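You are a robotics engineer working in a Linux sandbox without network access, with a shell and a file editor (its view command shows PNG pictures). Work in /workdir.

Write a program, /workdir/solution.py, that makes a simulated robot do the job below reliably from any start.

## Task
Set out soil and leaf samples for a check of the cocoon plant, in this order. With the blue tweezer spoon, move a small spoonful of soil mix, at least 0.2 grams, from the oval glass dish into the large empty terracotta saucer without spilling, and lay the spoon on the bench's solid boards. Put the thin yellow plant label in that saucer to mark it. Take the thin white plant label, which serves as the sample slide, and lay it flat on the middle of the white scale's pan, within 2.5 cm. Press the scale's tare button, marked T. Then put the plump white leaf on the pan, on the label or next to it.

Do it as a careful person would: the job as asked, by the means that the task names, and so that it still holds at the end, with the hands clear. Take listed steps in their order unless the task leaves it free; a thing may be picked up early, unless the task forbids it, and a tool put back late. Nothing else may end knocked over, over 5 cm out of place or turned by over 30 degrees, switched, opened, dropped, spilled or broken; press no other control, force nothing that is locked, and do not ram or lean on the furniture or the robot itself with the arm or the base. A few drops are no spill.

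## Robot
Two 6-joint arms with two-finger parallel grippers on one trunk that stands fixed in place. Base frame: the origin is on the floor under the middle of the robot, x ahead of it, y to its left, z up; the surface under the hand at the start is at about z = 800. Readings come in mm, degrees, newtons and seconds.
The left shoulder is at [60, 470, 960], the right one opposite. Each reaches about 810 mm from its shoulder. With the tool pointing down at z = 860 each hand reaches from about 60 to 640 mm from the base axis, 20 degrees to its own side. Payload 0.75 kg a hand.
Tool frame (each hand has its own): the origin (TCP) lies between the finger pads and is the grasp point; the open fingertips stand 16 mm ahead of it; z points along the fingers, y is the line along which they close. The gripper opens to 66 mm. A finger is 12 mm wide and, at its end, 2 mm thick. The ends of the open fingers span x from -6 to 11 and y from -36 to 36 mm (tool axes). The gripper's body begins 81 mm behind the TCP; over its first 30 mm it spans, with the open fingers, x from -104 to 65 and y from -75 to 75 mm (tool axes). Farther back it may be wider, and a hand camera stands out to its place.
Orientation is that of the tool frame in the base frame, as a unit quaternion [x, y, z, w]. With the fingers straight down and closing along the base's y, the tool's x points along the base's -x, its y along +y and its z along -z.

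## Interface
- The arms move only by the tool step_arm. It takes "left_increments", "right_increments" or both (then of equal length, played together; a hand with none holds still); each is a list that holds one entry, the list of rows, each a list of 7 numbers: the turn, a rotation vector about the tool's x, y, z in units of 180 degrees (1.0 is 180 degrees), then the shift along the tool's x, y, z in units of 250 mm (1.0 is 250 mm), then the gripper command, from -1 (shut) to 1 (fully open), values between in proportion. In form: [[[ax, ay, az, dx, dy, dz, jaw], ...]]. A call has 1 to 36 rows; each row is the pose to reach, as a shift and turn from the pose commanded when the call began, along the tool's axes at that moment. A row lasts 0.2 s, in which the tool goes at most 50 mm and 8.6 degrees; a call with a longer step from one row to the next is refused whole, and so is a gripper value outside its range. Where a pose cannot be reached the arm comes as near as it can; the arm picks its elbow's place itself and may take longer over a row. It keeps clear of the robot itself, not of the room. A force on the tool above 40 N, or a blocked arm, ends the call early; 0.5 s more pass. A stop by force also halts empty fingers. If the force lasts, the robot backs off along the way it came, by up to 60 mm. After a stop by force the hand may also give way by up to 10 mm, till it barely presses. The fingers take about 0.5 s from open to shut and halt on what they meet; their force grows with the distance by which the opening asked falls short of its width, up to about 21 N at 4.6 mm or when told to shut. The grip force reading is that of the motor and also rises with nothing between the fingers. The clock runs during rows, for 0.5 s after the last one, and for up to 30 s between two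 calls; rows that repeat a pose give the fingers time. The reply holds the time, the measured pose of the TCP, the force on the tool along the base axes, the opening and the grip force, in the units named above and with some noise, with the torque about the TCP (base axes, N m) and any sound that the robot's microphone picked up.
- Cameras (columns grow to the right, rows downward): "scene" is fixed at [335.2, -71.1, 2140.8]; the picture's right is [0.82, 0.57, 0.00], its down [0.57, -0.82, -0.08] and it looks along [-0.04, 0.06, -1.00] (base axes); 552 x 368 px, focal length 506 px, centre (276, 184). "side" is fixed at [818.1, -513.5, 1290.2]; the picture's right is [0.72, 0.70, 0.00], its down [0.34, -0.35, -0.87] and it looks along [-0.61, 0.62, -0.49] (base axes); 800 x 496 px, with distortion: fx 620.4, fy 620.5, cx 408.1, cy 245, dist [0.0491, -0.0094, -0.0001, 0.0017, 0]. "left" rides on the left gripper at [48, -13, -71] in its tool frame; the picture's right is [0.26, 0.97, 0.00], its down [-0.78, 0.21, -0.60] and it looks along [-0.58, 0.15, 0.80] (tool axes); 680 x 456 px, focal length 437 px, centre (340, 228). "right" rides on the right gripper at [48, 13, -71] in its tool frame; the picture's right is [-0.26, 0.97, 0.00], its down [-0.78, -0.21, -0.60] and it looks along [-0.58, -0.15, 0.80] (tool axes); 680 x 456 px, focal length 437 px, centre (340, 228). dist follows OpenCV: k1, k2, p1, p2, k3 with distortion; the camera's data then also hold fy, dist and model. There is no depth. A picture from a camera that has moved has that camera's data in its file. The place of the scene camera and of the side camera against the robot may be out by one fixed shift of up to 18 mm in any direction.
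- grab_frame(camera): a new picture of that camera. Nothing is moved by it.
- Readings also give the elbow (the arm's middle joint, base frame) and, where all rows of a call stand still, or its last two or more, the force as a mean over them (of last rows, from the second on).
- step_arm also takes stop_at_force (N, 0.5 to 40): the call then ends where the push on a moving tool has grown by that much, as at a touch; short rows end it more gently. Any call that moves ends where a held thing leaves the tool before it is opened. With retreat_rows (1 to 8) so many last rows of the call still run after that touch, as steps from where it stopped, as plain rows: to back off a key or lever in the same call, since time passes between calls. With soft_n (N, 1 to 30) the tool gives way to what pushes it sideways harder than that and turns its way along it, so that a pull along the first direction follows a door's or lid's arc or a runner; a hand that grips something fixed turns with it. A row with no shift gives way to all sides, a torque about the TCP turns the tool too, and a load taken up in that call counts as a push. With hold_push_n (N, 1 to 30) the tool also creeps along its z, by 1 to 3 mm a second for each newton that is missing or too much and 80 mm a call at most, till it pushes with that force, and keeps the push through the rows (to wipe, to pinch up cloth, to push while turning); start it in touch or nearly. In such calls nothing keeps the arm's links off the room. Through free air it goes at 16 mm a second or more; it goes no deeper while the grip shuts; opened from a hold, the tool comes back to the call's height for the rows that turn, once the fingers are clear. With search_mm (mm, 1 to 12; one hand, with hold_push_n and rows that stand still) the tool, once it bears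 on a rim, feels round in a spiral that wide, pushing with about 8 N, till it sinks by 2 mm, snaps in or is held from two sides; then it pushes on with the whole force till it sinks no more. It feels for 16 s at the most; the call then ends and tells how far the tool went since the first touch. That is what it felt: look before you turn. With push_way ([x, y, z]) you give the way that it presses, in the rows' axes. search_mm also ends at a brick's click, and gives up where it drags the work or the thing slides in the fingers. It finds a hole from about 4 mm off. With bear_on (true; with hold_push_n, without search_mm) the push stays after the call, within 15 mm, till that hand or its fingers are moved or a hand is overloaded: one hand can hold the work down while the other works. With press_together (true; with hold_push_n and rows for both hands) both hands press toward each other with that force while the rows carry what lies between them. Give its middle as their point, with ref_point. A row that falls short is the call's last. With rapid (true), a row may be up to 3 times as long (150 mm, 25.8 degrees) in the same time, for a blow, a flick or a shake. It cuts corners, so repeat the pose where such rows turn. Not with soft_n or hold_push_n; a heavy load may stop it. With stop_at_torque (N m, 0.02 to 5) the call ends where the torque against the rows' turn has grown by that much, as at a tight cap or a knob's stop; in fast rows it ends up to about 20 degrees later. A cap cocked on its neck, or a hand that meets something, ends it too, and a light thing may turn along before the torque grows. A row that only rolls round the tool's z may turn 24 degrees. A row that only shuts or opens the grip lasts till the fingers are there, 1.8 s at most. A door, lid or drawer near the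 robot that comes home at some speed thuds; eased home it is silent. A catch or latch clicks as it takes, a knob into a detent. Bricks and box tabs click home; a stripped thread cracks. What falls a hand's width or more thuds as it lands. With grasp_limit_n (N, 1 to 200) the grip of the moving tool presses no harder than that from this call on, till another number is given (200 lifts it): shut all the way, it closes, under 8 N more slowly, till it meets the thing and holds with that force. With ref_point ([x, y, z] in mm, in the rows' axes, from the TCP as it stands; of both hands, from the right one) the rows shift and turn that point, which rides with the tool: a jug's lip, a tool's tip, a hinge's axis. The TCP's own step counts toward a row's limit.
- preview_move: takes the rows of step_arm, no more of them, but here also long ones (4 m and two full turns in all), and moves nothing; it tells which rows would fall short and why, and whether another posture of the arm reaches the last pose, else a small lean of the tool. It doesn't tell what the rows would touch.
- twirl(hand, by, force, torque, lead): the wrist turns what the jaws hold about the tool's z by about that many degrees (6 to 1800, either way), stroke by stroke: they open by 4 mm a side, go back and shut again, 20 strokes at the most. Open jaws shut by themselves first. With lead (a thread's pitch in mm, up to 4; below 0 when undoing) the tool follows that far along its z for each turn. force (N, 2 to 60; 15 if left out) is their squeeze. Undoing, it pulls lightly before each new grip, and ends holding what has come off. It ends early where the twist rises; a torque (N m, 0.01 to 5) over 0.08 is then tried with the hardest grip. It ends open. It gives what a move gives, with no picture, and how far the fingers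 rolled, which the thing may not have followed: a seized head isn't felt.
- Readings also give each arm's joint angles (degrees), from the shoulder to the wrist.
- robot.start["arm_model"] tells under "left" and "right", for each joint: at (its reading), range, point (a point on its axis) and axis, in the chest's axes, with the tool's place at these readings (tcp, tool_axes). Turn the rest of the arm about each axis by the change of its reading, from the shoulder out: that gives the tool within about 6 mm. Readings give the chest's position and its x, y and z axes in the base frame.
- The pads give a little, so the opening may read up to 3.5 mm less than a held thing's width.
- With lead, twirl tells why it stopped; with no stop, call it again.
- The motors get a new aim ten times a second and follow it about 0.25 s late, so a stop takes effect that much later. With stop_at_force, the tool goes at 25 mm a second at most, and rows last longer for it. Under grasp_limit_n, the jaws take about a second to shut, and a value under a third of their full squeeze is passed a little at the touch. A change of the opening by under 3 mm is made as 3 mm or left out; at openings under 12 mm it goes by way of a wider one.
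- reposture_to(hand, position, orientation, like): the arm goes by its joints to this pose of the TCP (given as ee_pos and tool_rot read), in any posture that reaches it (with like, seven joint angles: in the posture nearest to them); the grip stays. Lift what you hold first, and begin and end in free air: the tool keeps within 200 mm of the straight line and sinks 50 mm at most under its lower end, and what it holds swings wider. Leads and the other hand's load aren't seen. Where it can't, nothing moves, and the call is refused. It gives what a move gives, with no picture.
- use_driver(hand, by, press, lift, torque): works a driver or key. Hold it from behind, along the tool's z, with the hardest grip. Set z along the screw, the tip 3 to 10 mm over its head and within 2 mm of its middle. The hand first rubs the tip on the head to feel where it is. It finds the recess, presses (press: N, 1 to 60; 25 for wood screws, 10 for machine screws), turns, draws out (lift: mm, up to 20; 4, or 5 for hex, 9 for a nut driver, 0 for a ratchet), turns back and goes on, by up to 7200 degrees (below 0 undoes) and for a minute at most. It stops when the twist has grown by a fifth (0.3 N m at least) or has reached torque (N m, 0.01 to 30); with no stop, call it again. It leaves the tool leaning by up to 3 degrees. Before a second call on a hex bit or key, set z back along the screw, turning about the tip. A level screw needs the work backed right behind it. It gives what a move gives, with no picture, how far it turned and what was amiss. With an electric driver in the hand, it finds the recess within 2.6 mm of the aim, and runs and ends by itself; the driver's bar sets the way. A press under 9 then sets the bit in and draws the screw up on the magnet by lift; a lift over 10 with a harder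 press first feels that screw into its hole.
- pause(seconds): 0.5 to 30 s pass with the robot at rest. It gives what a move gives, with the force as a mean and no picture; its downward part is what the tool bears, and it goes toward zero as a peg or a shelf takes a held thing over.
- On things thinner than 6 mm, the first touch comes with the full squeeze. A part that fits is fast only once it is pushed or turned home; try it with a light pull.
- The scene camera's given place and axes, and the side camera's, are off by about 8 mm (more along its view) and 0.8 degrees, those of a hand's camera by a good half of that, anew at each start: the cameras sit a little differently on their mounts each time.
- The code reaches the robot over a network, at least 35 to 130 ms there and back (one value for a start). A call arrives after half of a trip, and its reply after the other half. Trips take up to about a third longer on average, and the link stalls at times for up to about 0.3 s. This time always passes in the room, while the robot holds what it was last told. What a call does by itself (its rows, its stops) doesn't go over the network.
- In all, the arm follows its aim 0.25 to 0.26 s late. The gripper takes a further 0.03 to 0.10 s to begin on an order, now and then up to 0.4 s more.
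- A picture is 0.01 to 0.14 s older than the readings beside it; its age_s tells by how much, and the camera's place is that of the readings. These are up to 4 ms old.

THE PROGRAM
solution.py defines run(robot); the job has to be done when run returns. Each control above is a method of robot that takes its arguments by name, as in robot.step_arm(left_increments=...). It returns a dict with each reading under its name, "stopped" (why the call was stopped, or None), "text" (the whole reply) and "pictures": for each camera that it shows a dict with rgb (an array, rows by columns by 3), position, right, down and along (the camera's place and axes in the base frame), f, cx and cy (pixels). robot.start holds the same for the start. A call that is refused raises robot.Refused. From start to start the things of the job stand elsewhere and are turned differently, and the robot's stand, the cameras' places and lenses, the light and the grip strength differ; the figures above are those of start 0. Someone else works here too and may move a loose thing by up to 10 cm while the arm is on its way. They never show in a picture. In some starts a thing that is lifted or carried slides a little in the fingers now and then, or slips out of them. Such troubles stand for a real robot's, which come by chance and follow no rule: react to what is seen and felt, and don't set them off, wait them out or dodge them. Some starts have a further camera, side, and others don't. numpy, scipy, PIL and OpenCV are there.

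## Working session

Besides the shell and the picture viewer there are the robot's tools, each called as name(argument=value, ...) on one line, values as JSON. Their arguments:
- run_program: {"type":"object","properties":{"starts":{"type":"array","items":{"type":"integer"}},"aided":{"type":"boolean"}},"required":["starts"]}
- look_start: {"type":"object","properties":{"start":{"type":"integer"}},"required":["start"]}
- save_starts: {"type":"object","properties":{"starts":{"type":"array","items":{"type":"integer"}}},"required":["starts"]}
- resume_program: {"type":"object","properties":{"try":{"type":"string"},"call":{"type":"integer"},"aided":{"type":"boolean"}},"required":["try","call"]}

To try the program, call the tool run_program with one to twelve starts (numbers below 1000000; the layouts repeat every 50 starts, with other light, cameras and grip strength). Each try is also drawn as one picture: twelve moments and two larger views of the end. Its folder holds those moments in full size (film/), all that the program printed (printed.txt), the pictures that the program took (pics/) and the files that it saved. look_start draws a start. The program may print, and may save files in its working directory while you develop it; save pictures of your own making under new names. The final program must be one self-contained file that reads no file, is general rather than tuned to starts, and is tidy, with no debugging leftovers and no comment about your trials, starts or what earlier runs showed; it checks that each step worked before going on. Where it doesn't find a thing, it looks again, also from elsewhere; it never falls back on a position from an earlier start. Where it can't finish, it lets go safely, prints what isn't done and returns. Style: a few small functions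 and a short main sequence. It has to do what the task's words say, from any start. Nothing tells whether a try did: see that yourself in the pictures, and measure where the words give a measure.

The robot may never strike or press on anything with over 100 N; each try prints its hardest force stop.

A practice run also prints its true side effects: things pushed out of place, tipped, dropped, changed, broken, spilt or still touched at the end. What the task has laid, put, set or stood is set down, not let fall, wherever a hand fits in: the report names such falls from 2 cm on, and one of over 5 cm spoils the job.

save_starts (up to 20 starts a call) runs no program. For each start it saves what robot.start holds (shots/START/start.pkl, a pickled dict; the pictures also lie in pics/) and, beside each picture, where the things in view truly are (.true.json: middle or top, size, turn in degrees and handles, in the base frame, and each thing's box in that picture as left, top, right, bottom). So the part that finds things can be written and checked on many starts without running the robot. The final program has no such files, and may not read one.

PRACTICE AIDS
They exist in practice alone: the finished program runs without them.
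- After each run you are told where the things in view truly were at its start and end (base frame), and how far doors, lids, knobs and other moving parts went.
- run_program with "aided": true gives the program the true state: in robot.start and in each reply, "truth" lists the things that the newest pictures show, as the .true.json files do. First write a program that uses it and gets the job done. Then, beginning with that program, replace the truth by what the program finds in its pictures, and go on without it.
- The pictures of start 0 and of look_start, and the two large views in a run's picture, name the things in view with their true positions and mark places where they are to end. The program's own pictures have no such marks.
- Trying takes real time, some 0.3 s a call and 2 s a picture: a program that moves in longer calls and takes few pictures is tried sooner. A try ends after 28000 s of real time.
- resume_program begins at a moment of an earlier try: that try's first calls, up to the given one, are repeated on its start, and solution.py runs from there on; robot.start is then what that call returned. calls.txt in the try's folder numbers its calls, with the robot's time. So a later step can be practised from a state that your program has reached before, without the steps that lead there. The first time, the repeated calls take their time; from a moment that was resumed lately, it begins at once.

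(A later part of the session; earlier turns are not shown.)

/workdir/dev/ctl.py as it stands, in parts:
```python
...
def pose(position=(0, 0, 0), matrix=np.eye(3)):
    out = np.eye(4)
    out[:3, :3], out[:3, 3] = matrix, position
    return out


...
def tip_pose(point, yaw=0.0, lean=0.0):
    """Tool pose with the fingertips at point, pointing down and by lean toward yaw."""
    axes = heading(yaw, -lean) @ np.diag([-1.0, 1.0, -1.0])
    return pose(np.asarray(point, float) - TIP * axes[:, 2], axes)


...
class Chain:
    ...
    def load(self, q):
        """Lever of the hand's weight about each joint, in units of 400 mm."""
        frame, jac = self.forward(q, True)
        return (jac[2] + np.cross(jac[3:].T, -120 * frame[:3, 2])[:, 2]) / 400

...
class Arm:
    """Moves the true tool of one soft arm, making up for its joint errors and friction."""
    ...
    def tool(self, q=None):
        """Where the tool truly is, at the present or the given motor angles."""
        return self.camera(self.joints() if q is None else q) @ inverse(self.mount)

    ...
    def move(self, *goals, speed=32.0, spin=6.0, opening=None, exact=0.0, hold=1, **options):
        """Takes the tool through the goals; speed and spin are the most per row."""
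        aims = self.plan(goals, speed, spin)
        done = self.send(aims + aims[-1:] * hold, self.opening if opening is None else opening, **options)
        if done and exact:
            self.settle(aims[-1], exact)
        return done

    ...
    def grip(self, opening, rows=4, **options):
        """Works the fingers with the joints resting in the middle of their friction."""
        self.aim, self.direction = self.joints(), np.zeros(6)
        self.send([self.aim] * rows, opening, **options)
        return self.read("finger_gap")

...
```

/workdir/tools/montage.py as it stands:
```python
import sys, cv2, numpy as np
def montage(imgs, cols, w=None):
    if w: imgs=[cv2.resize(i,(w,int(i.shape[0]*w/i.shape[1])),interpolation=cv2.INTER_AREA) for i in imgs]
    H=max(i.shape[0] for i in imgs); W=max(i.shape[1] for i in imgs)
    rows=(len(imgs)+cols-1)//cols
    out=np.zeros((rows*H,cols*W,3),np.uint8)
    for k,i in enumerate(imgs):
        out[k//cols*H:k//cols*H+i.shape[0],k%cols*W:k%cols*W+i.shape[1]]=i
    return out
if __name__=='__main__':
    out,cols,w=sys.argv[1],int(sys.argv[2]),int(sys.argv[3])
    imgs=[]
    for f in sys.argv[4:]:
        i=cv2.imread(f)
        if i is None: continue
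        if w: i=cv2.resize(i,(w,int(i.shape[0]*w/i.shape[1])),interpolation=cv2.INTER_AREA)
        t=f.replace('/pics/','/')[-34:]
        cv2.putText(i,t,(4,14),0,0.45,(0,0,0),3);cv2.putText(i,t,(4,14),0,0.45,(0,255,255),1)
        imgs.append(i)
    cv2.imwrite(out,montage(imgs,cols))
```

```bash
cd /workdir && cat dev/ba3.py && cat dev/an2.py && cat dev/cal0.py dev/e3.py dev/e4.py dev/fake.py dev/an5.py; python3 -c "
import pickle
s,L,G=pickle.load(open('runs/009_start0/survey.pkl','rb'))
print(L[0].keys(), L[0]['pic'].keys()); 
import json
for t in L[0]['truth']: print(t)
print(s.keys())
"
```

```text
exec(open('dev/lib0.py').read()); exec(open('dev/kin.py').read()); exec(open('dev/vis0.py').read())
import sys
np.set_printoptions(precision=2)
run=sys.argv[1]
st,out,objs,masks=pickle.load(open(run+'/obs.pkl','rb'))
bx=[t for t in st['truth'] if t['name']=='kitchen scale'][0]['centre']
x0=bx[0]+70
S0=np.array([x0-112.5,x0,x0+112.5,x0+225, 66,20,65,17,57,0, 40,61,40,48,28,0, 56,18,55,15,48,0, 110,85,15,18,6.])
def rbox(x,y,a,b,r,z):
    t=np.radians(np.arange(0,91,15)); P=[]
    for sx in(1,-1):
        for sy in(1,-1): P.append(np.c_[x+sx*(a-r+r*np.cos(t)),y+sy*(b-r+r*np.sin(t)),np.full(len(t),z)])
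    return np.concatenate(P)
def model(S,n,c):
    if n=='kitchen scale': return np.r_[rbox(c[0],c[1],*S[22:25],800+S[25]),rbox(c[0],c[1],*S[22:25],800+S[26])]
    k={'pot saucer':4,'little terracotta pot':10,'fertiliser saucer':16}[n]
    return lathe(c[0],c[1],S[k:k+6].reshape(3,2))
objs=[o for o in objs if o[0]!='large terracotta pot']+[('kitchen scale',tuple(bx))]
for r in out:
    r['o']=[]; rgb=r['pic']['rgb']; free=masks[r['side']]
    for n,c in objs:
        if ((np.array(c)-r['c'])@r['R'])[2]<120: continue
        P=proj(r['R'],r['c'],model(S0,n,c)); d=P@DIRS.T; m=P.mean(0); rad=np.linalg.norm(P-m,axis=1).max()
        if n=='kitchen scale':
            if r['side']=='right': continue
            s=cv2.GaussianBlur(rgb.astype(np.float32),(0,0),.8)+4; w=(s[...,2]-s[...,0])/(s[...,0]+s[...,2])
            q=proj(r['R'],r['c'],np.array([c[0]+50,c[1],818.])).astype(int).clip(10,440)
            thr=np.median(w[q[1]-9:q[1]+9,q[0]-9:q[0]+9])-.035
            block=~cv2.erode(free.astype(np.uint8),np.ones((5,5))).astype(bool); block[:3]=block[-3:]=True; block[:,:3]=block[:,-3:]=True
            B=[b for b in blobs(np.where(free&(s.mean(2)>120),w,-1).astype(np.float32),thr,block,8000) if cv2.pointPolygonTest(b['pts'].astype(np.float32),tuple(map(float,q)),False)>0]
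        else: B=[b for b in r['blobs'] if np.linalg.norm(b['c']-m)<rad*.8+15 and ((b['sup']-d.max(0))<45).all()]
        if not B: continue
        sup=np.array([b['sup'] for b in B]); k=sup.argmax(0); ok=np.array([b['ok'] for b in B])[k,np.arange(24)]
        ok&=np.abs(sup.max(0)-d.max(0))<45
        if ok.sum()>4: r['o'].append((n,c,sup.max(0),ok))
    r['l']=[]
    for e,n in r['seams']:
        x=hit(r['R'],r['c'],e,800)[:,0].mean(); k=np.abs(S0[:4]-x).argmin()
        if abs(S0[k]-x)<28 and k<4: r['l'].append((k,e))
def pose(r,v): return Rot.from_rotvec(np.radians(v[:3])).as_matrix()@r['R'], r['c']+v[3:]
def res(r,v,S,M):
    R,c=pose(r,v); e=[v/[5,5,5,20,20,20]]
    for n,cc,sup,ok in r['o']: e.append(((proj(R,c,M[n,cc])@DIRS.T).max(0)-sup)[ok])
    for k,uv in r['l']:
        nn=np.cross([0,1,0],np.array([S[k],0,800])-c); nc=nn@R
        e.append(2.5*rays(R,uv)@nn/np.hypot(*nc[:2])*F0*(1 if k<3 else .3))
    return np.concatenate(e)
N=len(out); V=np.zeros((N,6)); S=S0.copy()
mods=lambda S:{o:model(S,*o) for o in objs}
M=mods(S)
for i,r in enumerate(out):
    for sc in(10,3,1): V[i]=least_squares(lambda v:res(r,v,S,M),V[i],loss='cauchy',f_scale=sc).x
for it in range(12):
    M=mods(S); e0=[res(r,v,S,M) for r,v in zip(out,V)]; n=sum(map(len,e0)); J=np.zeros((n,6*N+len(S))); o=np.cumsum([0]+[len(e) for e in e0])
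    for i,r in enumerate(out):
        for k in range(6): J[o[i]:o[i+1],6*i+k]=(res(r,V[i]+np.eye(6)[k]*.01,S,M)-e0[i])/.01
    e=np.concatenate(e0)
    for k in range(len(S)):
        S1=S+np.eye(len(S))[k]*.05; M1=mods(S1); J[:,6*N+k]=(np.concatenate([res(r,v,S1,M1) for r,v in zip(out,V)])-e)/.05
    w=1/(1+(e/.7)**2); H=J.T@(J*w[:,None]); g=J.T@(w*e)
    pr=np.full(len(S),1/9); pr[[5,9,11,15,17,21,25]]=10
    H[6*N:,6*N:]+=np.diag(pr); g[6*N:]+=pr*(S-S0)
    d=-np.linalg.solve(H,g); V+=d[:6*N].reshape(N,6); S+=d[6*N:]
print('med',np.median(np.abs(e)),'S',S)
C=np.linalg.inv(H)*.25
for i,r in enumerate(out):
    R,c=pose(r,V[i]); sd=r['side']; Rt=Rot.from_quat(r['r'][sd+'_tool_rot']); p=np.array(r['r'][sd+'_ee_pos'])
    dR=Rot.from_rotvec(np.radians(V[i,:3])); tp=c+dR.apply(p-r['c'])
    r['Rt'],r['ct'],r['cov']=R,c,C[6*i:6*i+6,6*i:6*i+6]
    s=np.sqrt(np.diag(r['cov']))
    if len(sys.argv)>2 and i%2==0: print(sd[0],np.array(r['r'][sd+'_joint angles'])[[0,1,3,4,5,6]].astype(int),'rot',V[i,:3].round(1),'tool',Rt.inv().apply(V[i,:3]).round(1),'tcp',(tp-p).round(1),'sd %.2f %.1f'%(s[:3].max(),s[3:].max()))
pickle.dump((st,out,S),open(run+'/pose.pkl','wb'))
exec(open('dev/lib0.py').read()); exec(open('dev/kin.py').read())
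import sys
np.set_printoptions(precision=2)
def sk(v): return np.array([[0,-v[2],v[1]],[v[2],0,-v[0]],[-v[1],v[0],0]])
for run in sys.argv[1:]:
    st,out,S=pickle.load(open(run+'/pose.pkl','rb'))
    for side in('right','left'):
        K=Kin(st,side); rows=[]
        for r in out:
            if r['side']!=side or np.sqrt(np.diag(r['cov']))[:3].max()>.25: continue
            q=np.radians(np.array(r['r'][side+'_joint angles'])[K.keep]); p,R,J=K.fk(q,True); p=np.array(r['r'][side+'_ee_pos'])
            dR=Rot.from_matrix(r['Rt']@r['R'].T); tp=r['ct']+dR.apply(p-r['c'])
            y=np.r_[np.degrees(dR.as_rotvec()),tp-p]; k=np.pi/180
            Jq=np.vstack([J[3:],J[:3]*k]); Z=np.zeros((3,3))
            mount=np.block([[R,Z],[-sk(p-r['c'])@R*k,R]])
            com=p-R[:,2]*120
            tau=np.array([np.cross(J[3:,j],com-p)[2]+J[2,j] for j in range(6)])
            rot=np.vstack([J[3:],np.zeros((3,6))]); pos=np.vstack([np.zeros((3,6)),J[:3]*k])
            rows.append((y,dict(joint=Jq,mount=mount,rot=rot,pos=pos,grav=Jq*tau/300,rotgrav=rot*tau/300,base=np.eye(6),sign=Jq*np.sign(tau),rotsign=rot*np.sign(tau),baserot=np.eye(6)[:,:3])))
        print(run,side,len(rows))
        for names in(['joint','mount'],['joint','mount','grav'],['base','mount'],['rot','mount'],['rot','pos','mount'],['rot','pos','mount','rotgrav'],['rot','pos','mount','grav','rotgrav','base']):
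            W=np.tile([6,6,6,1,1,1],len(rows))
            A=np.vstack([np.hstack([f[n] for n in names]) for y,f in rows]); y=np.concatenate([y for y,f in rows])
            x=np.linalg.solve((A*W[:,None]).T@(A*W[:,None])+np.eye(A.shape[1])*.03,(A*W[:,None]).T@(y*W))
            e=(y-A@x).reshape(-1,6); print('  ',names,e.std(0))
            if names in(['rot','pos','mount'],['joint','mount']): print('       ',x)
import pickle, time
np.set_printoptions(precision=1, suppress=True, linewidth=200)
def camnom(side):
    s=1 if side=='right' else -1
    M=Rotation.from_matrix(np.array([[-0.256*s,0.967,0],[-0.775,-0.205*s,-0.597],[-0.577,-0.153*s,0.802]]).T).as_matrix()
    return pose([48,12.75*s,-70.8],M)
def cal0(arm):
    x={'right':[-0.43,-0.46,0.28,1.62,-0.54,1.83,-0.39,-0.05,2.85,-3.68,-2.13,1.51],'left':[-0.02,0.17,-0.24,0.06,0.59,-0.8,0.26,0.36,0.95,1.24,-1.04,2.1]}[arm.side]
    uv={'right':[(195,163),(215,198),(508,82),(508,128)],'left':[(200,119),(198,160),(498,192),(480,228)]}[arm.side]
    arm.offsets=np.radians(x[:6]); C=camnom(arm.side)
    arm.cam=pose(C[:3,3]+x[9:],turn(np.radians(x[6:9]))@C[:3,:3])
    X=np.array([[6,-34,16],[-6,-34,16],[6,34,16],[-6,34,16.]])
    def f(t):
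        Y=apply(inverse(shifted(C,t)),X); return (Y[:,:2]/Y[:,2:]*436.6+[339.5,227.5]-uv).ravel()
    r=least_squares(f,np.zeros(3)); print('finger',r.x,r.fun)
    arm.flange=arm.cam@inverse(shifted(C,r.x)); print(arm.flange[:3,3])
def thing(r,name,k=0):
    return [t for t in r['truth'] if t['name']==name][k]
def show(a,tag=''):
    T=a.tool(); print(f"{tag} t={a.reply['time']:.1f} tip={apply(T,[0,0,16])} err={T[:3,3]-a.tool(a.aim)[:3,3]} F={np.array(a.read('wrist_force'))} gap={a.read('finger_gap')} gf={a.read('finger_force')} q={np.degrees(a.joints()).astype(int)}", a.reply['stopped'] or '', [l for l in a.reply['text'].split('\n') if not l.startswith(('left','right','time','chest'))])
def pt(r,arm,hold,name='tweezer spoon'):
    E=arm.tool()@inverse(hold)
    for t in r['truth']:
        if t['name']==name: print('      true',t['centre'],t['yaw'],t['tilt'],'expected',E[:3,3],round(np.degrees(np.arctan2(E[1,0],E[0,0]))),round(np.degrees(np.arccos(E[2,2]))))
def jshow(a): print('        jerr',np.round(np.degrees(a.joints()-a.aim),2).tolist(),a.rising,'lag',np.round(np.degrees(a.lag[a.rising,np.arange(6)]),2).tolist())
def tr(r,name):
    for t in r['truth']:
        if t['name']==name: print('      true',name,t['centre'],t.get('yaw'),t.get('tilt'),t.get('foot_top_z'),t.get('now'))
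def run(robot):
    R=Arm(robot,'right'); L=Arm(robot,'left'); cal0(R); cal0(L)
    look=lambda c: robot.grab_frame(camera=c)
    s=thing(robot.start,'tweezer spoon'); S=pose([*s['centre'][:2],805],heading(s['yaw']))
    G=tip_pose(apply(S,[9,0,-1]),s['yaw'],35)
    L.move(tip_pose([410,150,930],-90,15),exact=3); show(L)
    R.move(shifted(G,[0,0,60]),opening=30,exact=1.5); show(R)
    R.move(G,speed=12,exact=1); show(R); look('right')
    R.grip(0); show(R); look('right')
    hold=inverse(S)@R.tool()
    R.move(shifted(G,[0,0,90]),speed=15); show(R); r=look('right'); pt(r,R,hold)
    def sp(p,yaw,pitch): return pose(p,heading(yaw,pitch))@pose([-71,0,0])@hold
    y=60; d=np.array([np.cos(np.radians(y)),np.sin(np.radians(y)),0]); c=np.array([380,-15,0.])
    R.move(sp(c+[0,0,890],y,0),sp(c+[0,0,865],y,35),exact=2); show(R); r=look('left'); pt(r,R,hold)
    R.move(sp(c+d*15+[0,0,845],y,35),speed=5); show(R); r=look('left');pt(r,R,hold)
    R.move(sp(c+d*30+[0,0,830],y,35),speed=5); show(R); r=look('left');pt(r,R,hold); look('side')
    R.move(sp(c+d*50+[0,0,830],y,25),speed=5,spin=3); show(R); r=look('left');pt(r,R,hold)
    R.move(sp(c+d*55+[0,0,850],y,-5),speed=5,spin=3); show(R); r=look('left');pt(r,R,hold)
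    R.move(sp(c+d*55+[0,0,885],y,-8),speed=5,spin=3); show(R); r=look('left');pt(r,R,hold); look('right'); look('side')
    c=np.array(thing(robot.start,'pot saucer')['centre'])*[1,1,0]
    R.move(sp(c+[0,0,885],y,-8),speed=12); show(R); look('right')
    R.move(sp(c+[0,0,835],y,0),sp(c+[0,0,818],y,55),speed=8,spin=4,hold=5); show(R); look('right'); look('side')
    R.move(sp(c+[0,0,900],y,20)); show(R); look('side')
    R.move(shifted(G,[0,0,90]),shifted(G,[0,0,20])); R.move(G,speed=5,exact=1); show(R); R.grip(30); R.move(shifted(G,[0,0,80]),opening=66)
    R.move(tip_pose(c+[-30,0,880],0,0)); look('right')
def run(robot):
    R=Arm(robot,'right'); L=Arm(robot,'left'); cal0(R); cal0(L)
    look=lambda c: robot.grab_frame(camera=c)
    G=tip_pose([570,-130,857],0,25)
    R.move(shifted(G,[0,0,40]),opening=34); show(R); jshow(R)
    R.move(G,speed=8,exact=1.5); show(R); look('right')
    R.grip(0,rows=7,grasp_limit_n=5); show(R); tr(look('right'),'plant label')
    R.move(shifted(G,[0,0,40]),speed=10); show(R); jshow(R); tr(look('right'),'plant label')
    P=tip_pose([430,-160,809],0,25)
    R.move(shifted(P,[0,0,80]),shifted(P,[0,0,25])); show(R);jshow(R); R.move(P,speed=5,exact=1.5); show(R); tr(look('right'),'plant label'); look('side')
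    R.grip(30); R.move(shifted(P,[0,0,80]),opening=30); tr(look('right'),'plant label')
    u=np.array([np.cos(np.radians(76)),0,np.sin(np.radians(76))]); n=np.array([u[2],0,-u[0]])
    c=np.array([576,220,848.])
    G=tip_pose(c+38*u+4*n,0,60)
    L.move(G@pose([0,0,-50]),opening=36); show(L); jshow(L); look('left')
    L.move(G,speed=8,exact=1.5); show(L); tr(look('left'),'plant label')
    L.grip(0,rows=7,grasp_limit_n=5); show(L); tr(look('left'),'plant label')
    W=pose(c,heading(0,-76)); hold=inverse(W)@L.tool()
    L.move(shifted(G,[-15,0,50]),speed=10); show(L); jshow(L); tr(look('left'),'plant label')
    P=pose([408,290,818+7])@hold
    L.move(shifted(P,[0,0,70]),shifted(P,[0,0,20])); show(L); jshow(L); L.move(P,speed=5,exact=1.5); show(L); tr(look('left'),'plant label')
    L.grip(30); L.move(shifted(P,[0,0,60])); tr(look('left'),'plant label')
    B=tip_pose([304,235,821],0,0)
    L.move(shifted(B,[0,0,60]),opening=66); look('left'); L.grip(0,grasp_limit_n=200)
    L.move(shifted(B,[0,0,8]),speed=10,exact=1); show(L); look('left')
    for d in(0,3,6,9,12,16):
        L.move(shifted(B,[0,0,-d]),speed=3); show(L); tr(look('left'),'kitchen scale tare button')
    L.move(shifted(B,[0,0,60]),opening=66); look('left')
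    G=tip_pose([535,279,803],51-0,10)
    L.move(shifted(G,[0,0,70]),opening=30); look('left'); L.move(G,speed=8,exact=1.5); show(L); look('left')
    L.grip(0,rows=8,grasp_limit_n=3); show(L); L.move(shifted(G,[0,0,70]),speed=10); show(L); tr(look('left'),'cocoon plant leaf')
    P=tip_pose([408,320,822],0,10)
    L.move(shifted(P,[0,0,50])); L.move(P,speed=6,exact=1.5); L.grip(30); L.move(shifted(P,[-40,0,100]),opening=66); tr(look('left'),'cocoon plant leaf');look('side')
import pickle
class Fake:
    def __init__(s,start): s.start=start
    def reposture_to(s,**k): return s.start
def load_start(n): return pickle.load(open(f'shots/{n}/start.pkl','rb'))
np.set_printoptions(precision=1,suppress=True,linewidth=200)
exec(open('dev/ctl.py').read())
import pickle
np.set_printoptions(precision=2,suppress=True,linewidth=200)
A=[[] for j in range(6)]
for run in ('runs/005_start0','runs/005_start6'):
    st,out=pickle.load(open(run+'/cal.pkl','rb'))
    for side in('right','left'):
        K=Chain(st,side); K.limits[2,0]=0; prev=K.home; loc=[[] for j in range(6)]
        # the first command was taken for the first reading; undo that
        T0=pose(st[side+'_ee_pos'],Rotation.from_quat(st[side+'_tool_rot']).as_matrix()); T1=pose(T0[:3,3],np.diag([-1.,1,-1]))
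        for rec in out:
            if rec['side']!=side: continue
            r=rec['r']; qm=np.radians(r[side+'_joint angles'])[JOINTS]
            C=T1@inverse(T0)@pose(*rec['cmd']); qc,_=K.solve(C,qm); qb,_=K.solve(blend(C,K.forward(prev),.15),qc); prev=qc
            T,J=K.forward(qm,True); com=T[:3,3]-120*T[:3,2]
            tau=np.array([np.cross(J[3:,j],com-T[:3,3])[2]+J[2,j] for j in range(6)])/400
            for j in range(6):
                s=np.degrees(qc-qb)[j]
                if abs(s)>.4: loc[j].append([1,tau[j],np.sign(s),np.sign(s)*abs(tau[j]),np.degrees(qm-qc)[j]])
        for j in (1,2):
            a=np.array(loc[j]); x=np.linalg.lstsq(a[:,[1,2,3]],a[:,4],rcond=None)[0]; print(run,side,j,x,(a[:,[1,2,3]]@x-a[:,4]).std().round(2))
        for j in range(6): A[j]+=loc[j]
for j in range(6):
    a=np.array(A[j]); x=np.linalg.solve(a[:,:4].T@a[:,:4]+.05*np.eye(4),a[:,:4].T@a[:,4]); print(j,'[1,tau,s,s|tau|]',x,(a[:,:4]@x-a[:,4]).std().round(2),'tau',a[:,1].min().round(2),a[:,1].max().round(2))
dict_keys(['side', 'q', 'pic', 'truth']) dict_keys(['position', 'right', 'down', 'along', 'f', 'cx', 'cy', 'age_s', 'rgb'])
{'name': 'tweezer spoon', 'centre': [270.0, -167.0, 805.0], 'size': [145.0, 19.0, 11.0], 'yaw': 85.0, 'tilt': 0, 'foot_top_z': [800.0, 811.0]}
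{'name': 'oval glass dish', 'centre': [410.0, 45.0, 826.0], 'size': [319.0, 224.0, 52.0], 'yaw': 0.0, 'tilt': 0, 'foot_top_z': [800.0, 852.0]}
{'name': 'pot saucer', 'centre': [430.0, -160.0, 810.0], 'size': [136.0, 133.0, 20.0], 'yaw': -90.0, 'tilt': 0, 'foot_top_z': [800.0, 820.0]}
{'name': 'potting bench', 'top': [460.0, 0.0, 800.0], 'size': [1680.0, 450.0], 'yaw': -90.0}
{'name': 'plant label', 'centre': [570.0, -130.0, 861.0], 'size': [100.0, 16.0, 1.0], 'yaw': 0.0, 'tilt': 0, 'foot_top_z': [860.0, 862.0]}
{'name': 'plant label', 'centre': [576.0, 220.0, 848.0], 'size': [100.0, 16.0, 1.0], 'yaw': 0.0, 'tilt': 76, 'foot_top_z': [800.0, 897.0]}
{'name': 'kitchen scale pan', 'top': [408.0, 290.0, 818.0], 'size': [146.0, 140.0], 'yaw': -90.0}
{'name': 'kitchen scale tare button', 'centre': [304.0, 235.0, 819.0], 'handles': [[304.0, 235.0, 821.0]], 'moves': 'slides', 'axis': [0.0, 0.0, -1.0], 'now': -0.0, 'shut_open': [0.0, 2.0]}
{'name': 'cocoon plant leaf', 'centre': [535.0, 279.0, 805.0], 'size': [47.0, 10.0, 12.0], 'yaw': -129.0, 'tilt': 30, 'foot_top_z': [797.0, 813.0]}
{'name': 'kitchen scale', 'centre': [390.0, 290.0, 809.0], 'size': [170.0, 220.0, 18.0], 'yaw': -90.0, 'tilt': 0, 'foot_top_z': [800.0, 818.0]}
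{'name': 'sprung prong of the tweezer spoon', 'centre': [261.0, -194.0, 805.0], 'moves': 'turns', 'axis': [0.0, 0.0, 1.0], 'pivot': [266.0, -169.0, 807.0], 'now': -0.0, 'shut_open': [0.0, 15.0]}
{'name': 'shrivelled leaf', 'centre': [543.0, -232.0, 803.0], 'size': [41.0, 14.0, 8.0], 'yaw': -55.0, 'tilt': 17, 'foot_top_z': [797.0, 810.0]}
{'name': 'little terracotta pot', 'centre': [570.0, -130.0, 830.0], 'size': [83.0, 81.0, 61.0], 'yaw': -90.0, 'tilt': 0, 'foot_top_z': [800.0, 861.0]}
{'name': 'cream glazed pot', 'centre': [575.0, -385.0, 858.0], 'size': [121.0, 119.0, 117.0], 'yaw': -90.0, 'tilt': 0, 'foot_top_z': [800.0, 917.0]}
{'name': 'lid', 'centre': [600.0, 555.0, 894.0], 'size': [51.0, 51.0, 15.0], 'yaw': -90.0, 'tilt': 0, 'foot_top_z': [886.0, 901.0]}
{'name': 'fertiliser jar', 'centre': [600.0, 555.0, 849.0], 'size': [60.0, 60.0, 98.0], 'yaw': -90.0, 'tilt': 0, 'foot_top_z': [800.0, 898.0]}
dict_keys(['stopped', 'text', 'time', 'left_ee_pos', 'left_tool_rot', 'left_wrist_force', 'left_torque', 'left_finger_gap', 'left_finger_force', 'left_joint angles', 'left_elbow', 'right_ee_pos', 'right_tool_rot', 'right_wrist_force', 'right_torque', 'right_finger_gap', 'right_finger_force', 'right_joint angles', 'right_elbow', 'chest position', 'chest axes', 'truth', 'pictures', 'arm_model'])
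```

```bash
cd /workdir && cat > tools/sv.py <<'E'
import sys,pickle,cv2,numpy as np
sys.path.insert(0,'/workdir/tools')
from montage import montage
s,L,G=pickle.load(open(sys.argv[1],'rb'))
side=sys.argv[2]
im=[]
for k,l in enumerate(L):
    if l['side']!=side: continue
    i=l['pic']['rgb'][...,::-1].copy(); cv2.putText(i,str(k),(5,25),0,.9,(0,255,255),2); im.append(i)
cv2.imwrite(sys.argv[3],montage(im,4,480))
E
python3 tools/sv.py runs/009_start0/survey.pkl right view/a.png; python3 tools/sv.py runs/009_start0/survey.pkl left view/b.png
```

```text
(no output)
```

View /workdir/view/a.png

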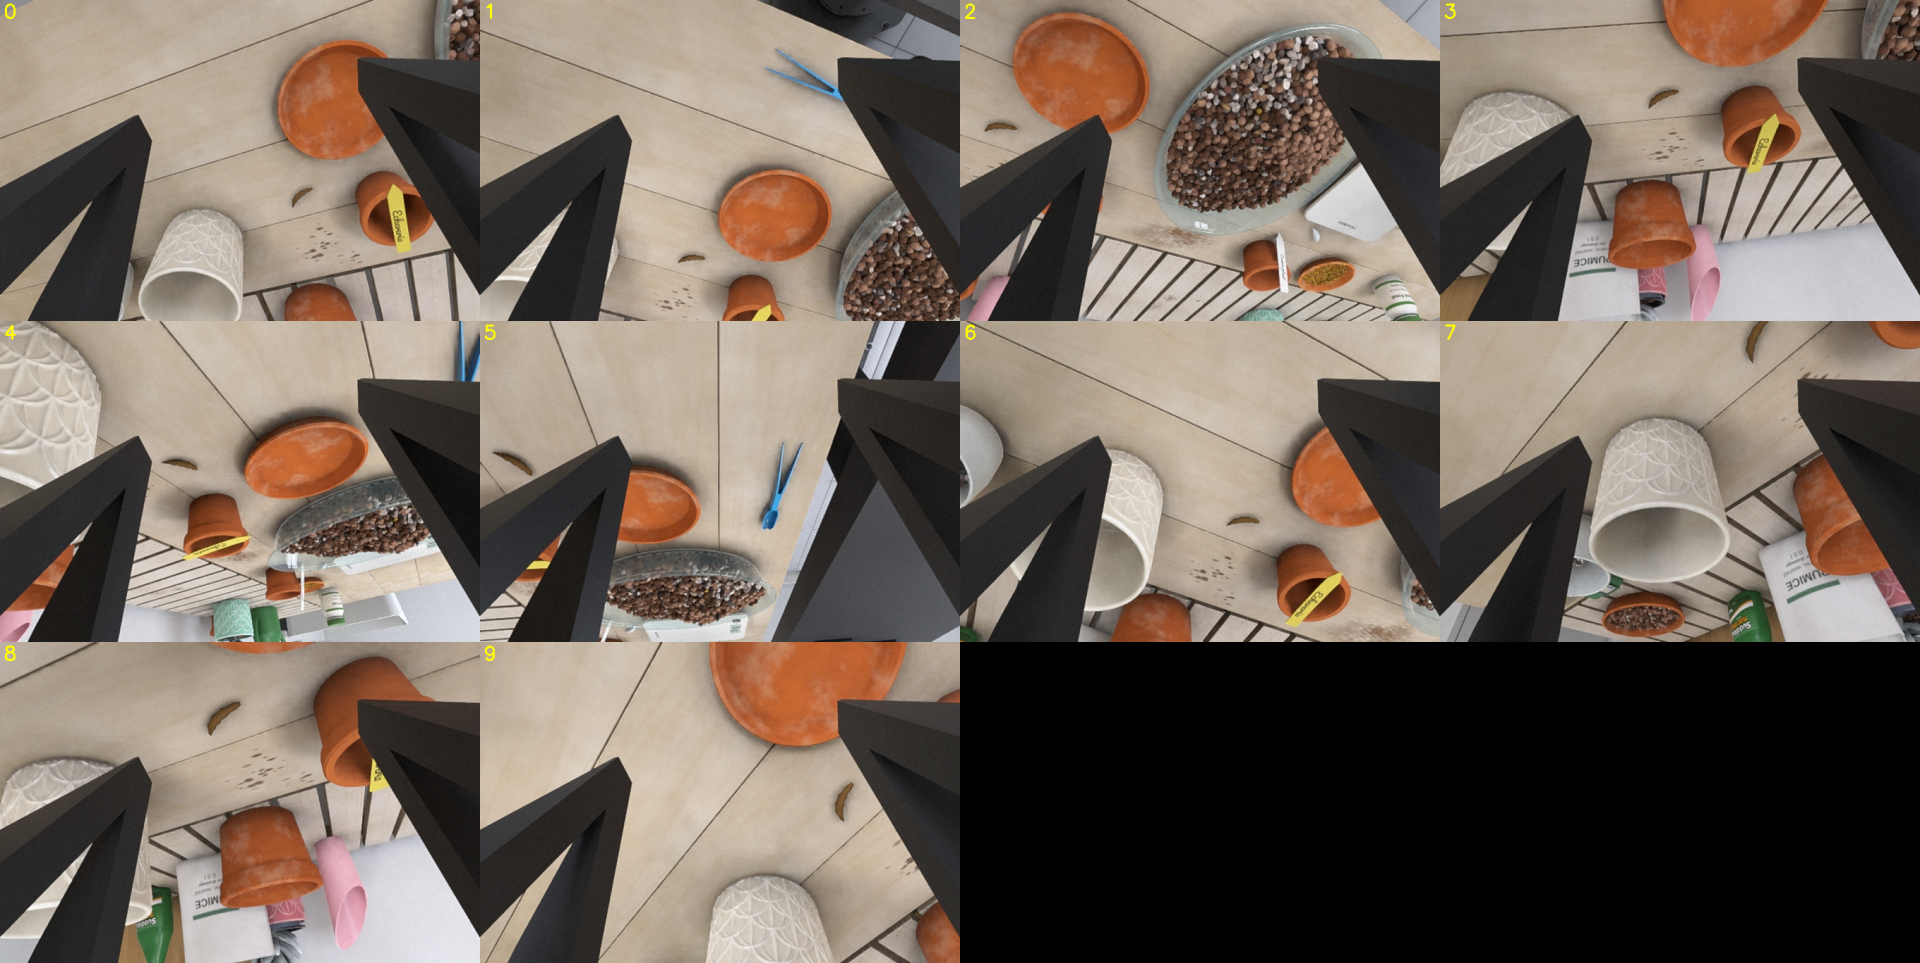

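View /workdir/view/b.png

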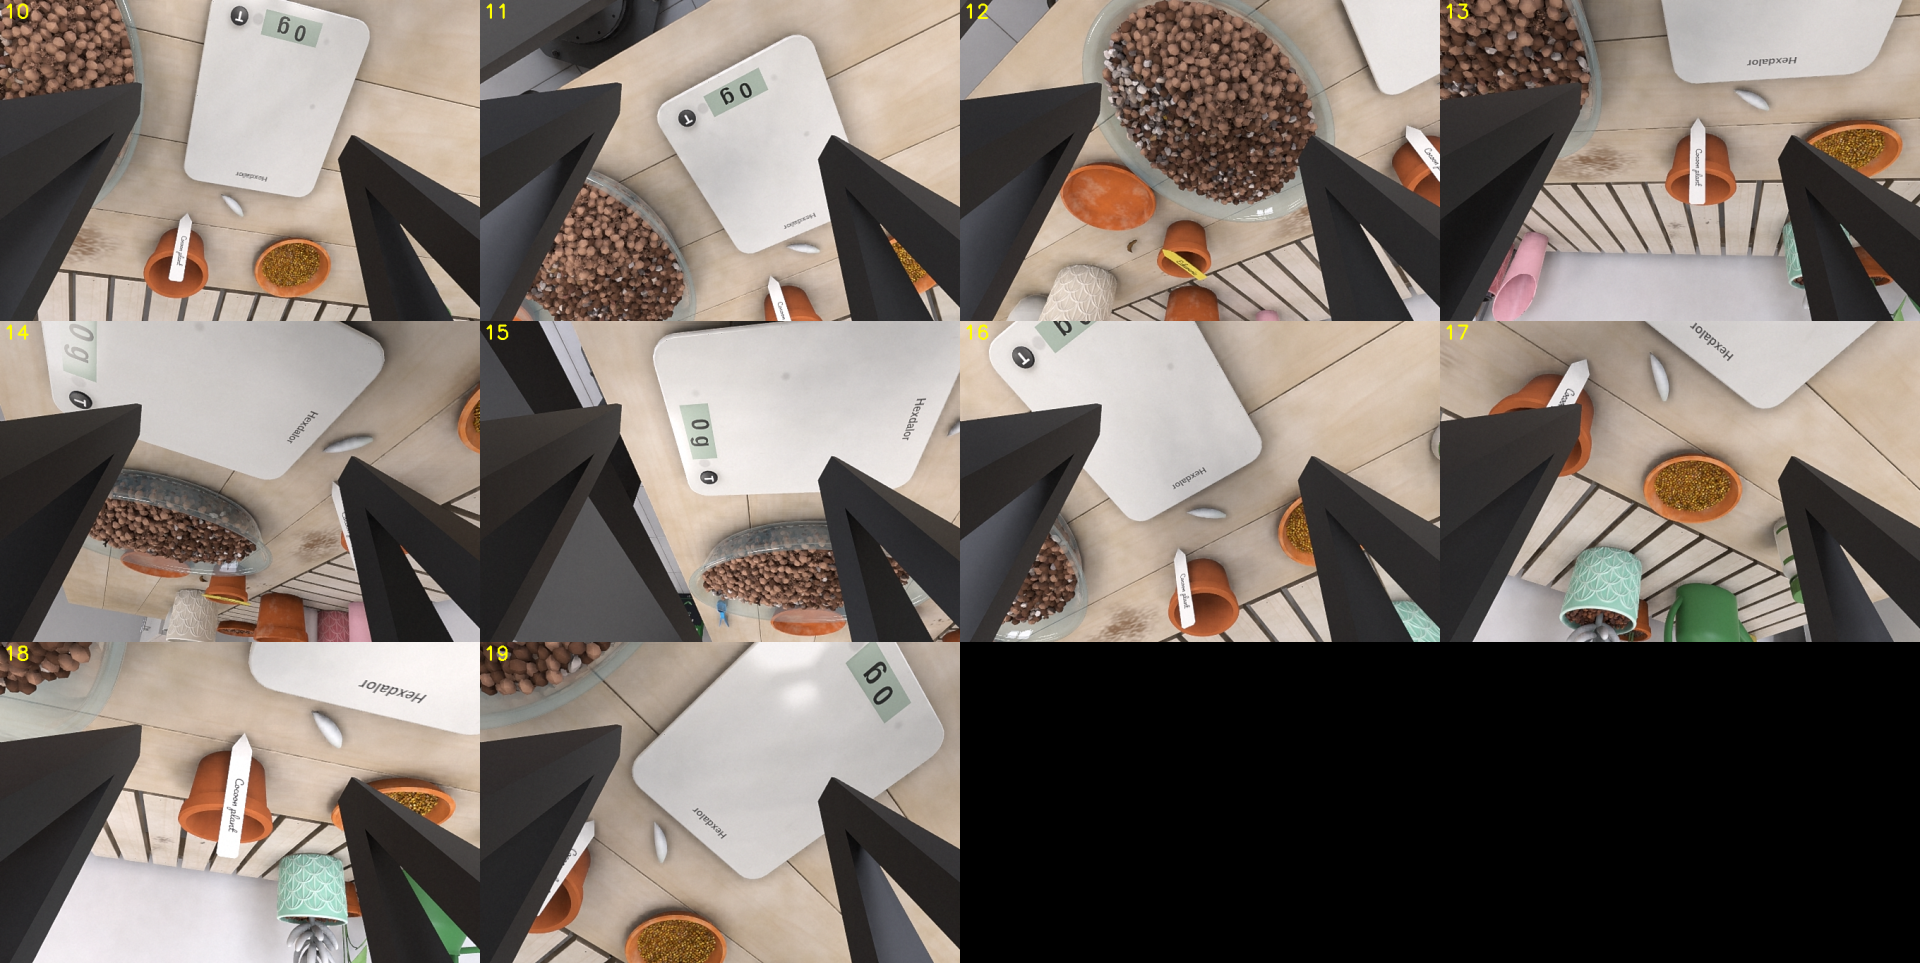

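```bash
cd /workdir && cat > tools/sv2.py <<'E'
import sys,pickle,cv2,numpy as np,glob
sys.path.insert(0,'/workdir/tools')
from montage import montage
im=[]
for f in sorted(glob.glob(sys.argv[1]+'_start*/survey.pkl')):
    s,L,G=pickle.load(open(f,'rb'))
    for k in map(int,sys.argv[3:]):
        i=L[k]['pic']['rgb'][...,::-1].copy(); cv2.putText(i,f.split('start')[1].split('/')[0],(5,25),0,.9,(0,0,255),2); im.append(i)
cv2.imwrite(sys.argv[2],montage(im,5,400))
E
python3 tools/sv2.py runs/009 view/a.png 10 13
```

```text
(no output)
```

View /workdir/view/a.png

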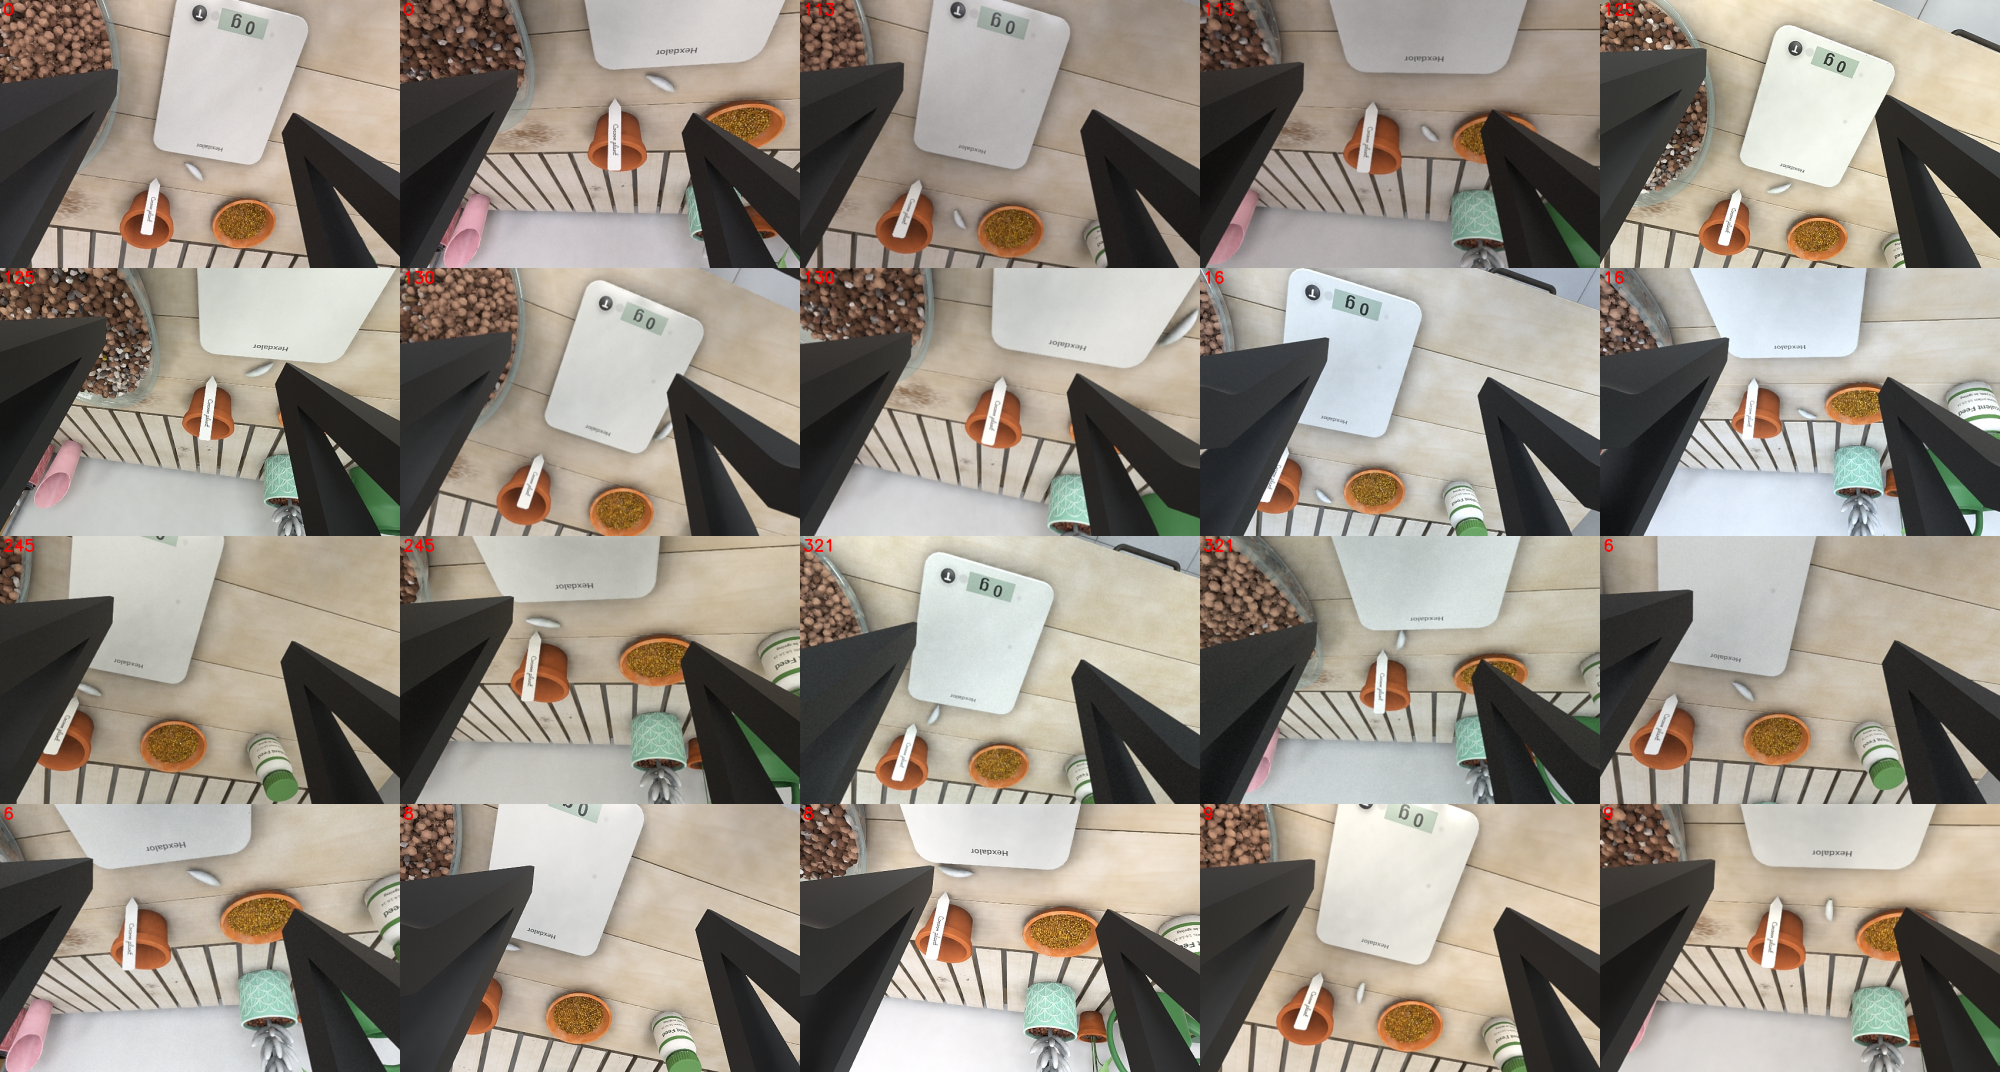

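```bash
cd /workdir && cat > dev/e6.py <<'E'
import pickle
def run(robot):
    R=Arm(robot,'right'); L=Arm(robot,'left'); out=[]
    p=robot.start['pictures']['side']; c=np.array(p['position']); a=np.array(p['along']); r=np.array(p['right']); d=np.array(p['down'])
    for A,s in((R,-1),(L,1)):
        A.move(tip_pose([400,s*330,900],0,10))
        for o in (66,55,44,33,22,12,0,30,66):
            g=A.grip(o,rows=5); out.append((A.side,o,g,robot.grab_frame(camera=A.side)['pictures'][A.side]))
    R.move(tip_pose([500,-330,1080],45,60))
    for name,x in(('x',-a),('y',-d)):
        G=pose(c+300*a+50*r,np.c_[x,np.cross(r,x),r]); G[:3,:3]=Rotation.from_matrix(G[:3,:3]).as_matrix()
        try: R.move(G)
        except Unfinished as e: print(e); continue
        for o in (66,0):
            g=R.grip(o,rows=5); out.append((name,R.tool(),g,robot.grab_frame(camera='side')['pictures']['side']))
    pickle.dump(out,open('fing.pkl','wb'))
E
cat dev/ctl.py dev/e6.py > solution.py
```

```text
(no output)
```

run_program(starts=[0], aided=true)

```text
start 0: the program ran to its end; ended at 55 s after 47 calls; force stops 0; side effects: label doesn't lie flat; picture: runs/010_start0/film.png
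truly, at the start (base frame, mm): tweezer spoon middle [270.0, -167.0, 805.0], turned 85.0 degrees; oval glass dish middle [410.0, 45.0, 826.0], turned 0.0 degrees; pot saucer middle [430.0, -160.0, 810.0], turned -90.0 degrees; potting bench top [460.0, 0.0, 800.0], turned -90.0 degrees; plant label middle [570.0, -130.0, 861.0], turned 0.0 degrees; plant label middle [576.0, 220.0, 848.0], turned 0.0 degrees; kitchen scale pan top [408.0, 290.0, 818.0], turned -90.0 degrees; kitchen scale tare button middle [304.0, 235.0, 819.0], slid to -0.0 (shut 0.0, open 2.0); cocoon plant leaf middle [535.0, 279.0, 805.0], turned -129.0 degrees; sprung prong of the tweezer spoon middle [261.0, -194.0, 805.0], turned to -0.0 degrees (shut 0.0, open 15.0); kitchen scale middle [390.0, 290.0, 809.0], turned -90.0 degrees; little terracotta pot middle [570.0, -130.0, 830.0], turned -90.0 degrees; shrivelled leaf middle [543.0, -232.0, 803.0], turned -55.0 degrees; tool drawer middle [416.0, 0.0, 705.0], slid to 0.0 (shut 0.0, open 320.0); little terracotta pot middle [620.0, 220.0, 830.0], turned -90.0 degrees; cream glazed pot middle [575.0, -385.0, 858.0], turned -90.0 degrees
truly, at the end (base frame, mm): tweezer spoon middle [270.0, -167.0, 805.0], turned 85.0 degrees; oval glass dish middle [410.0, 45.0, 826.0], turned 0.0 degrees; pot saucer middle [430.0, -160.0, 810.0], turned -90.0 degrees; potting bench top [460.0, 0.0, 800.0], turned -90.0 degrees; plant label middle [570.0, -130.0, 861.0], turned 0.0 degrees; plant label middle [576.0, 220.0, 848.0], turned 0.0 degrees; kitchen scale pan top [408.0, 290.0, 818.0], turned -90.0 degrees; kitchen scale tare button middle [304.0, 235.0, 819.0], slid to -0.0 (shut 0.0, open 2.0); cocoon plant leaf middle [535.0, 279.0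, 805.0], turned -129.0 degrees; kitchen scale middle [390.0, 290.0, 809.0], turned -90.0 degrees; fertiliser saucer middle [625.0, 390.0, 809.0], turned -90.0 degrees; little terracotta pot middle [620.0, 220.0, 830.0], turned -90.0 degrees; label drawer middle [417.0, 538.0, 705.0], slid to 0.0 (shut 0.0, open 320.0); large terracotta pot middle [758.0, -261.0, 849.0], turned -90.0 degrees; lid middle [600.0, 555.0, 894.0], turned -90.0 degrees; cream glazed pot middle [575.0, -385.0, 858.0], turned -90.0 degrees
truly, parts that move: kitchen scale tare button slides from 0 (shut) to 2 (open) mm: -0 at the start, -0 to -0 on the way, -0 at the end; sprung prong of the tweezer spoon turns from 0 (shut) to 15 (open) degrees: -0 at the start, -0 to -0 on the way, -0 at the end; tool drawer slides from 0 (shut) to 320 (open) mm: 0 at the start, 0 to 0 on the way, 0 at the end; cloth drawer slides from 0 (shut) to 320 (open) mm: 0 at the start, 0 to 0 on the way, 0 at the end; label drawer slides from 0 (shut) to 320 (open) mm: 0 at the start, 0 to 0 on the way, 0 at the end
the right hand cannot reach [ 672. -291. 1143.]
```

```bash
cd /workdir && python3 -c "
import pickle,cv2,sys,numpy as np
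sys.path.insert(0,'tools'); from montage import montage
o=pickle.load(open('runs/010_start0/fing.pkl','rb'))
print([(a,b if np.isscalar(b) else '',c) for a,b,c,d in o])
cv2.imwrite('view/a.png',montage([x[3]['rgb'][...,::-1] for x in o[18:]]+[o[k][3]['rgb'][...,::-1] for k in (0,3,6,15)],2))
"
```

```text
[('right', 66, 66.0), ('right', 55, 55.0), ('right', 44, 43.9), ('right', 33, 32.9), ('right', 22, 22.1), ('right', 12, 12.0), ('right', 0, 0.0), ('right', 30, 29.9), ('right', 66, 66.0), ('left', 66, 66.0), ('left', 55, 55.0), ('left', 44, 43.9), ('left', 33, 32.9), ('left', 22, 22.1), ('left', 12, 12.0), ('left', 0, 0.0), ('left', 30, 29.9), ('left', 66, 66.0), ('y', '', 66.0), ('y', '', 0.0)]
```

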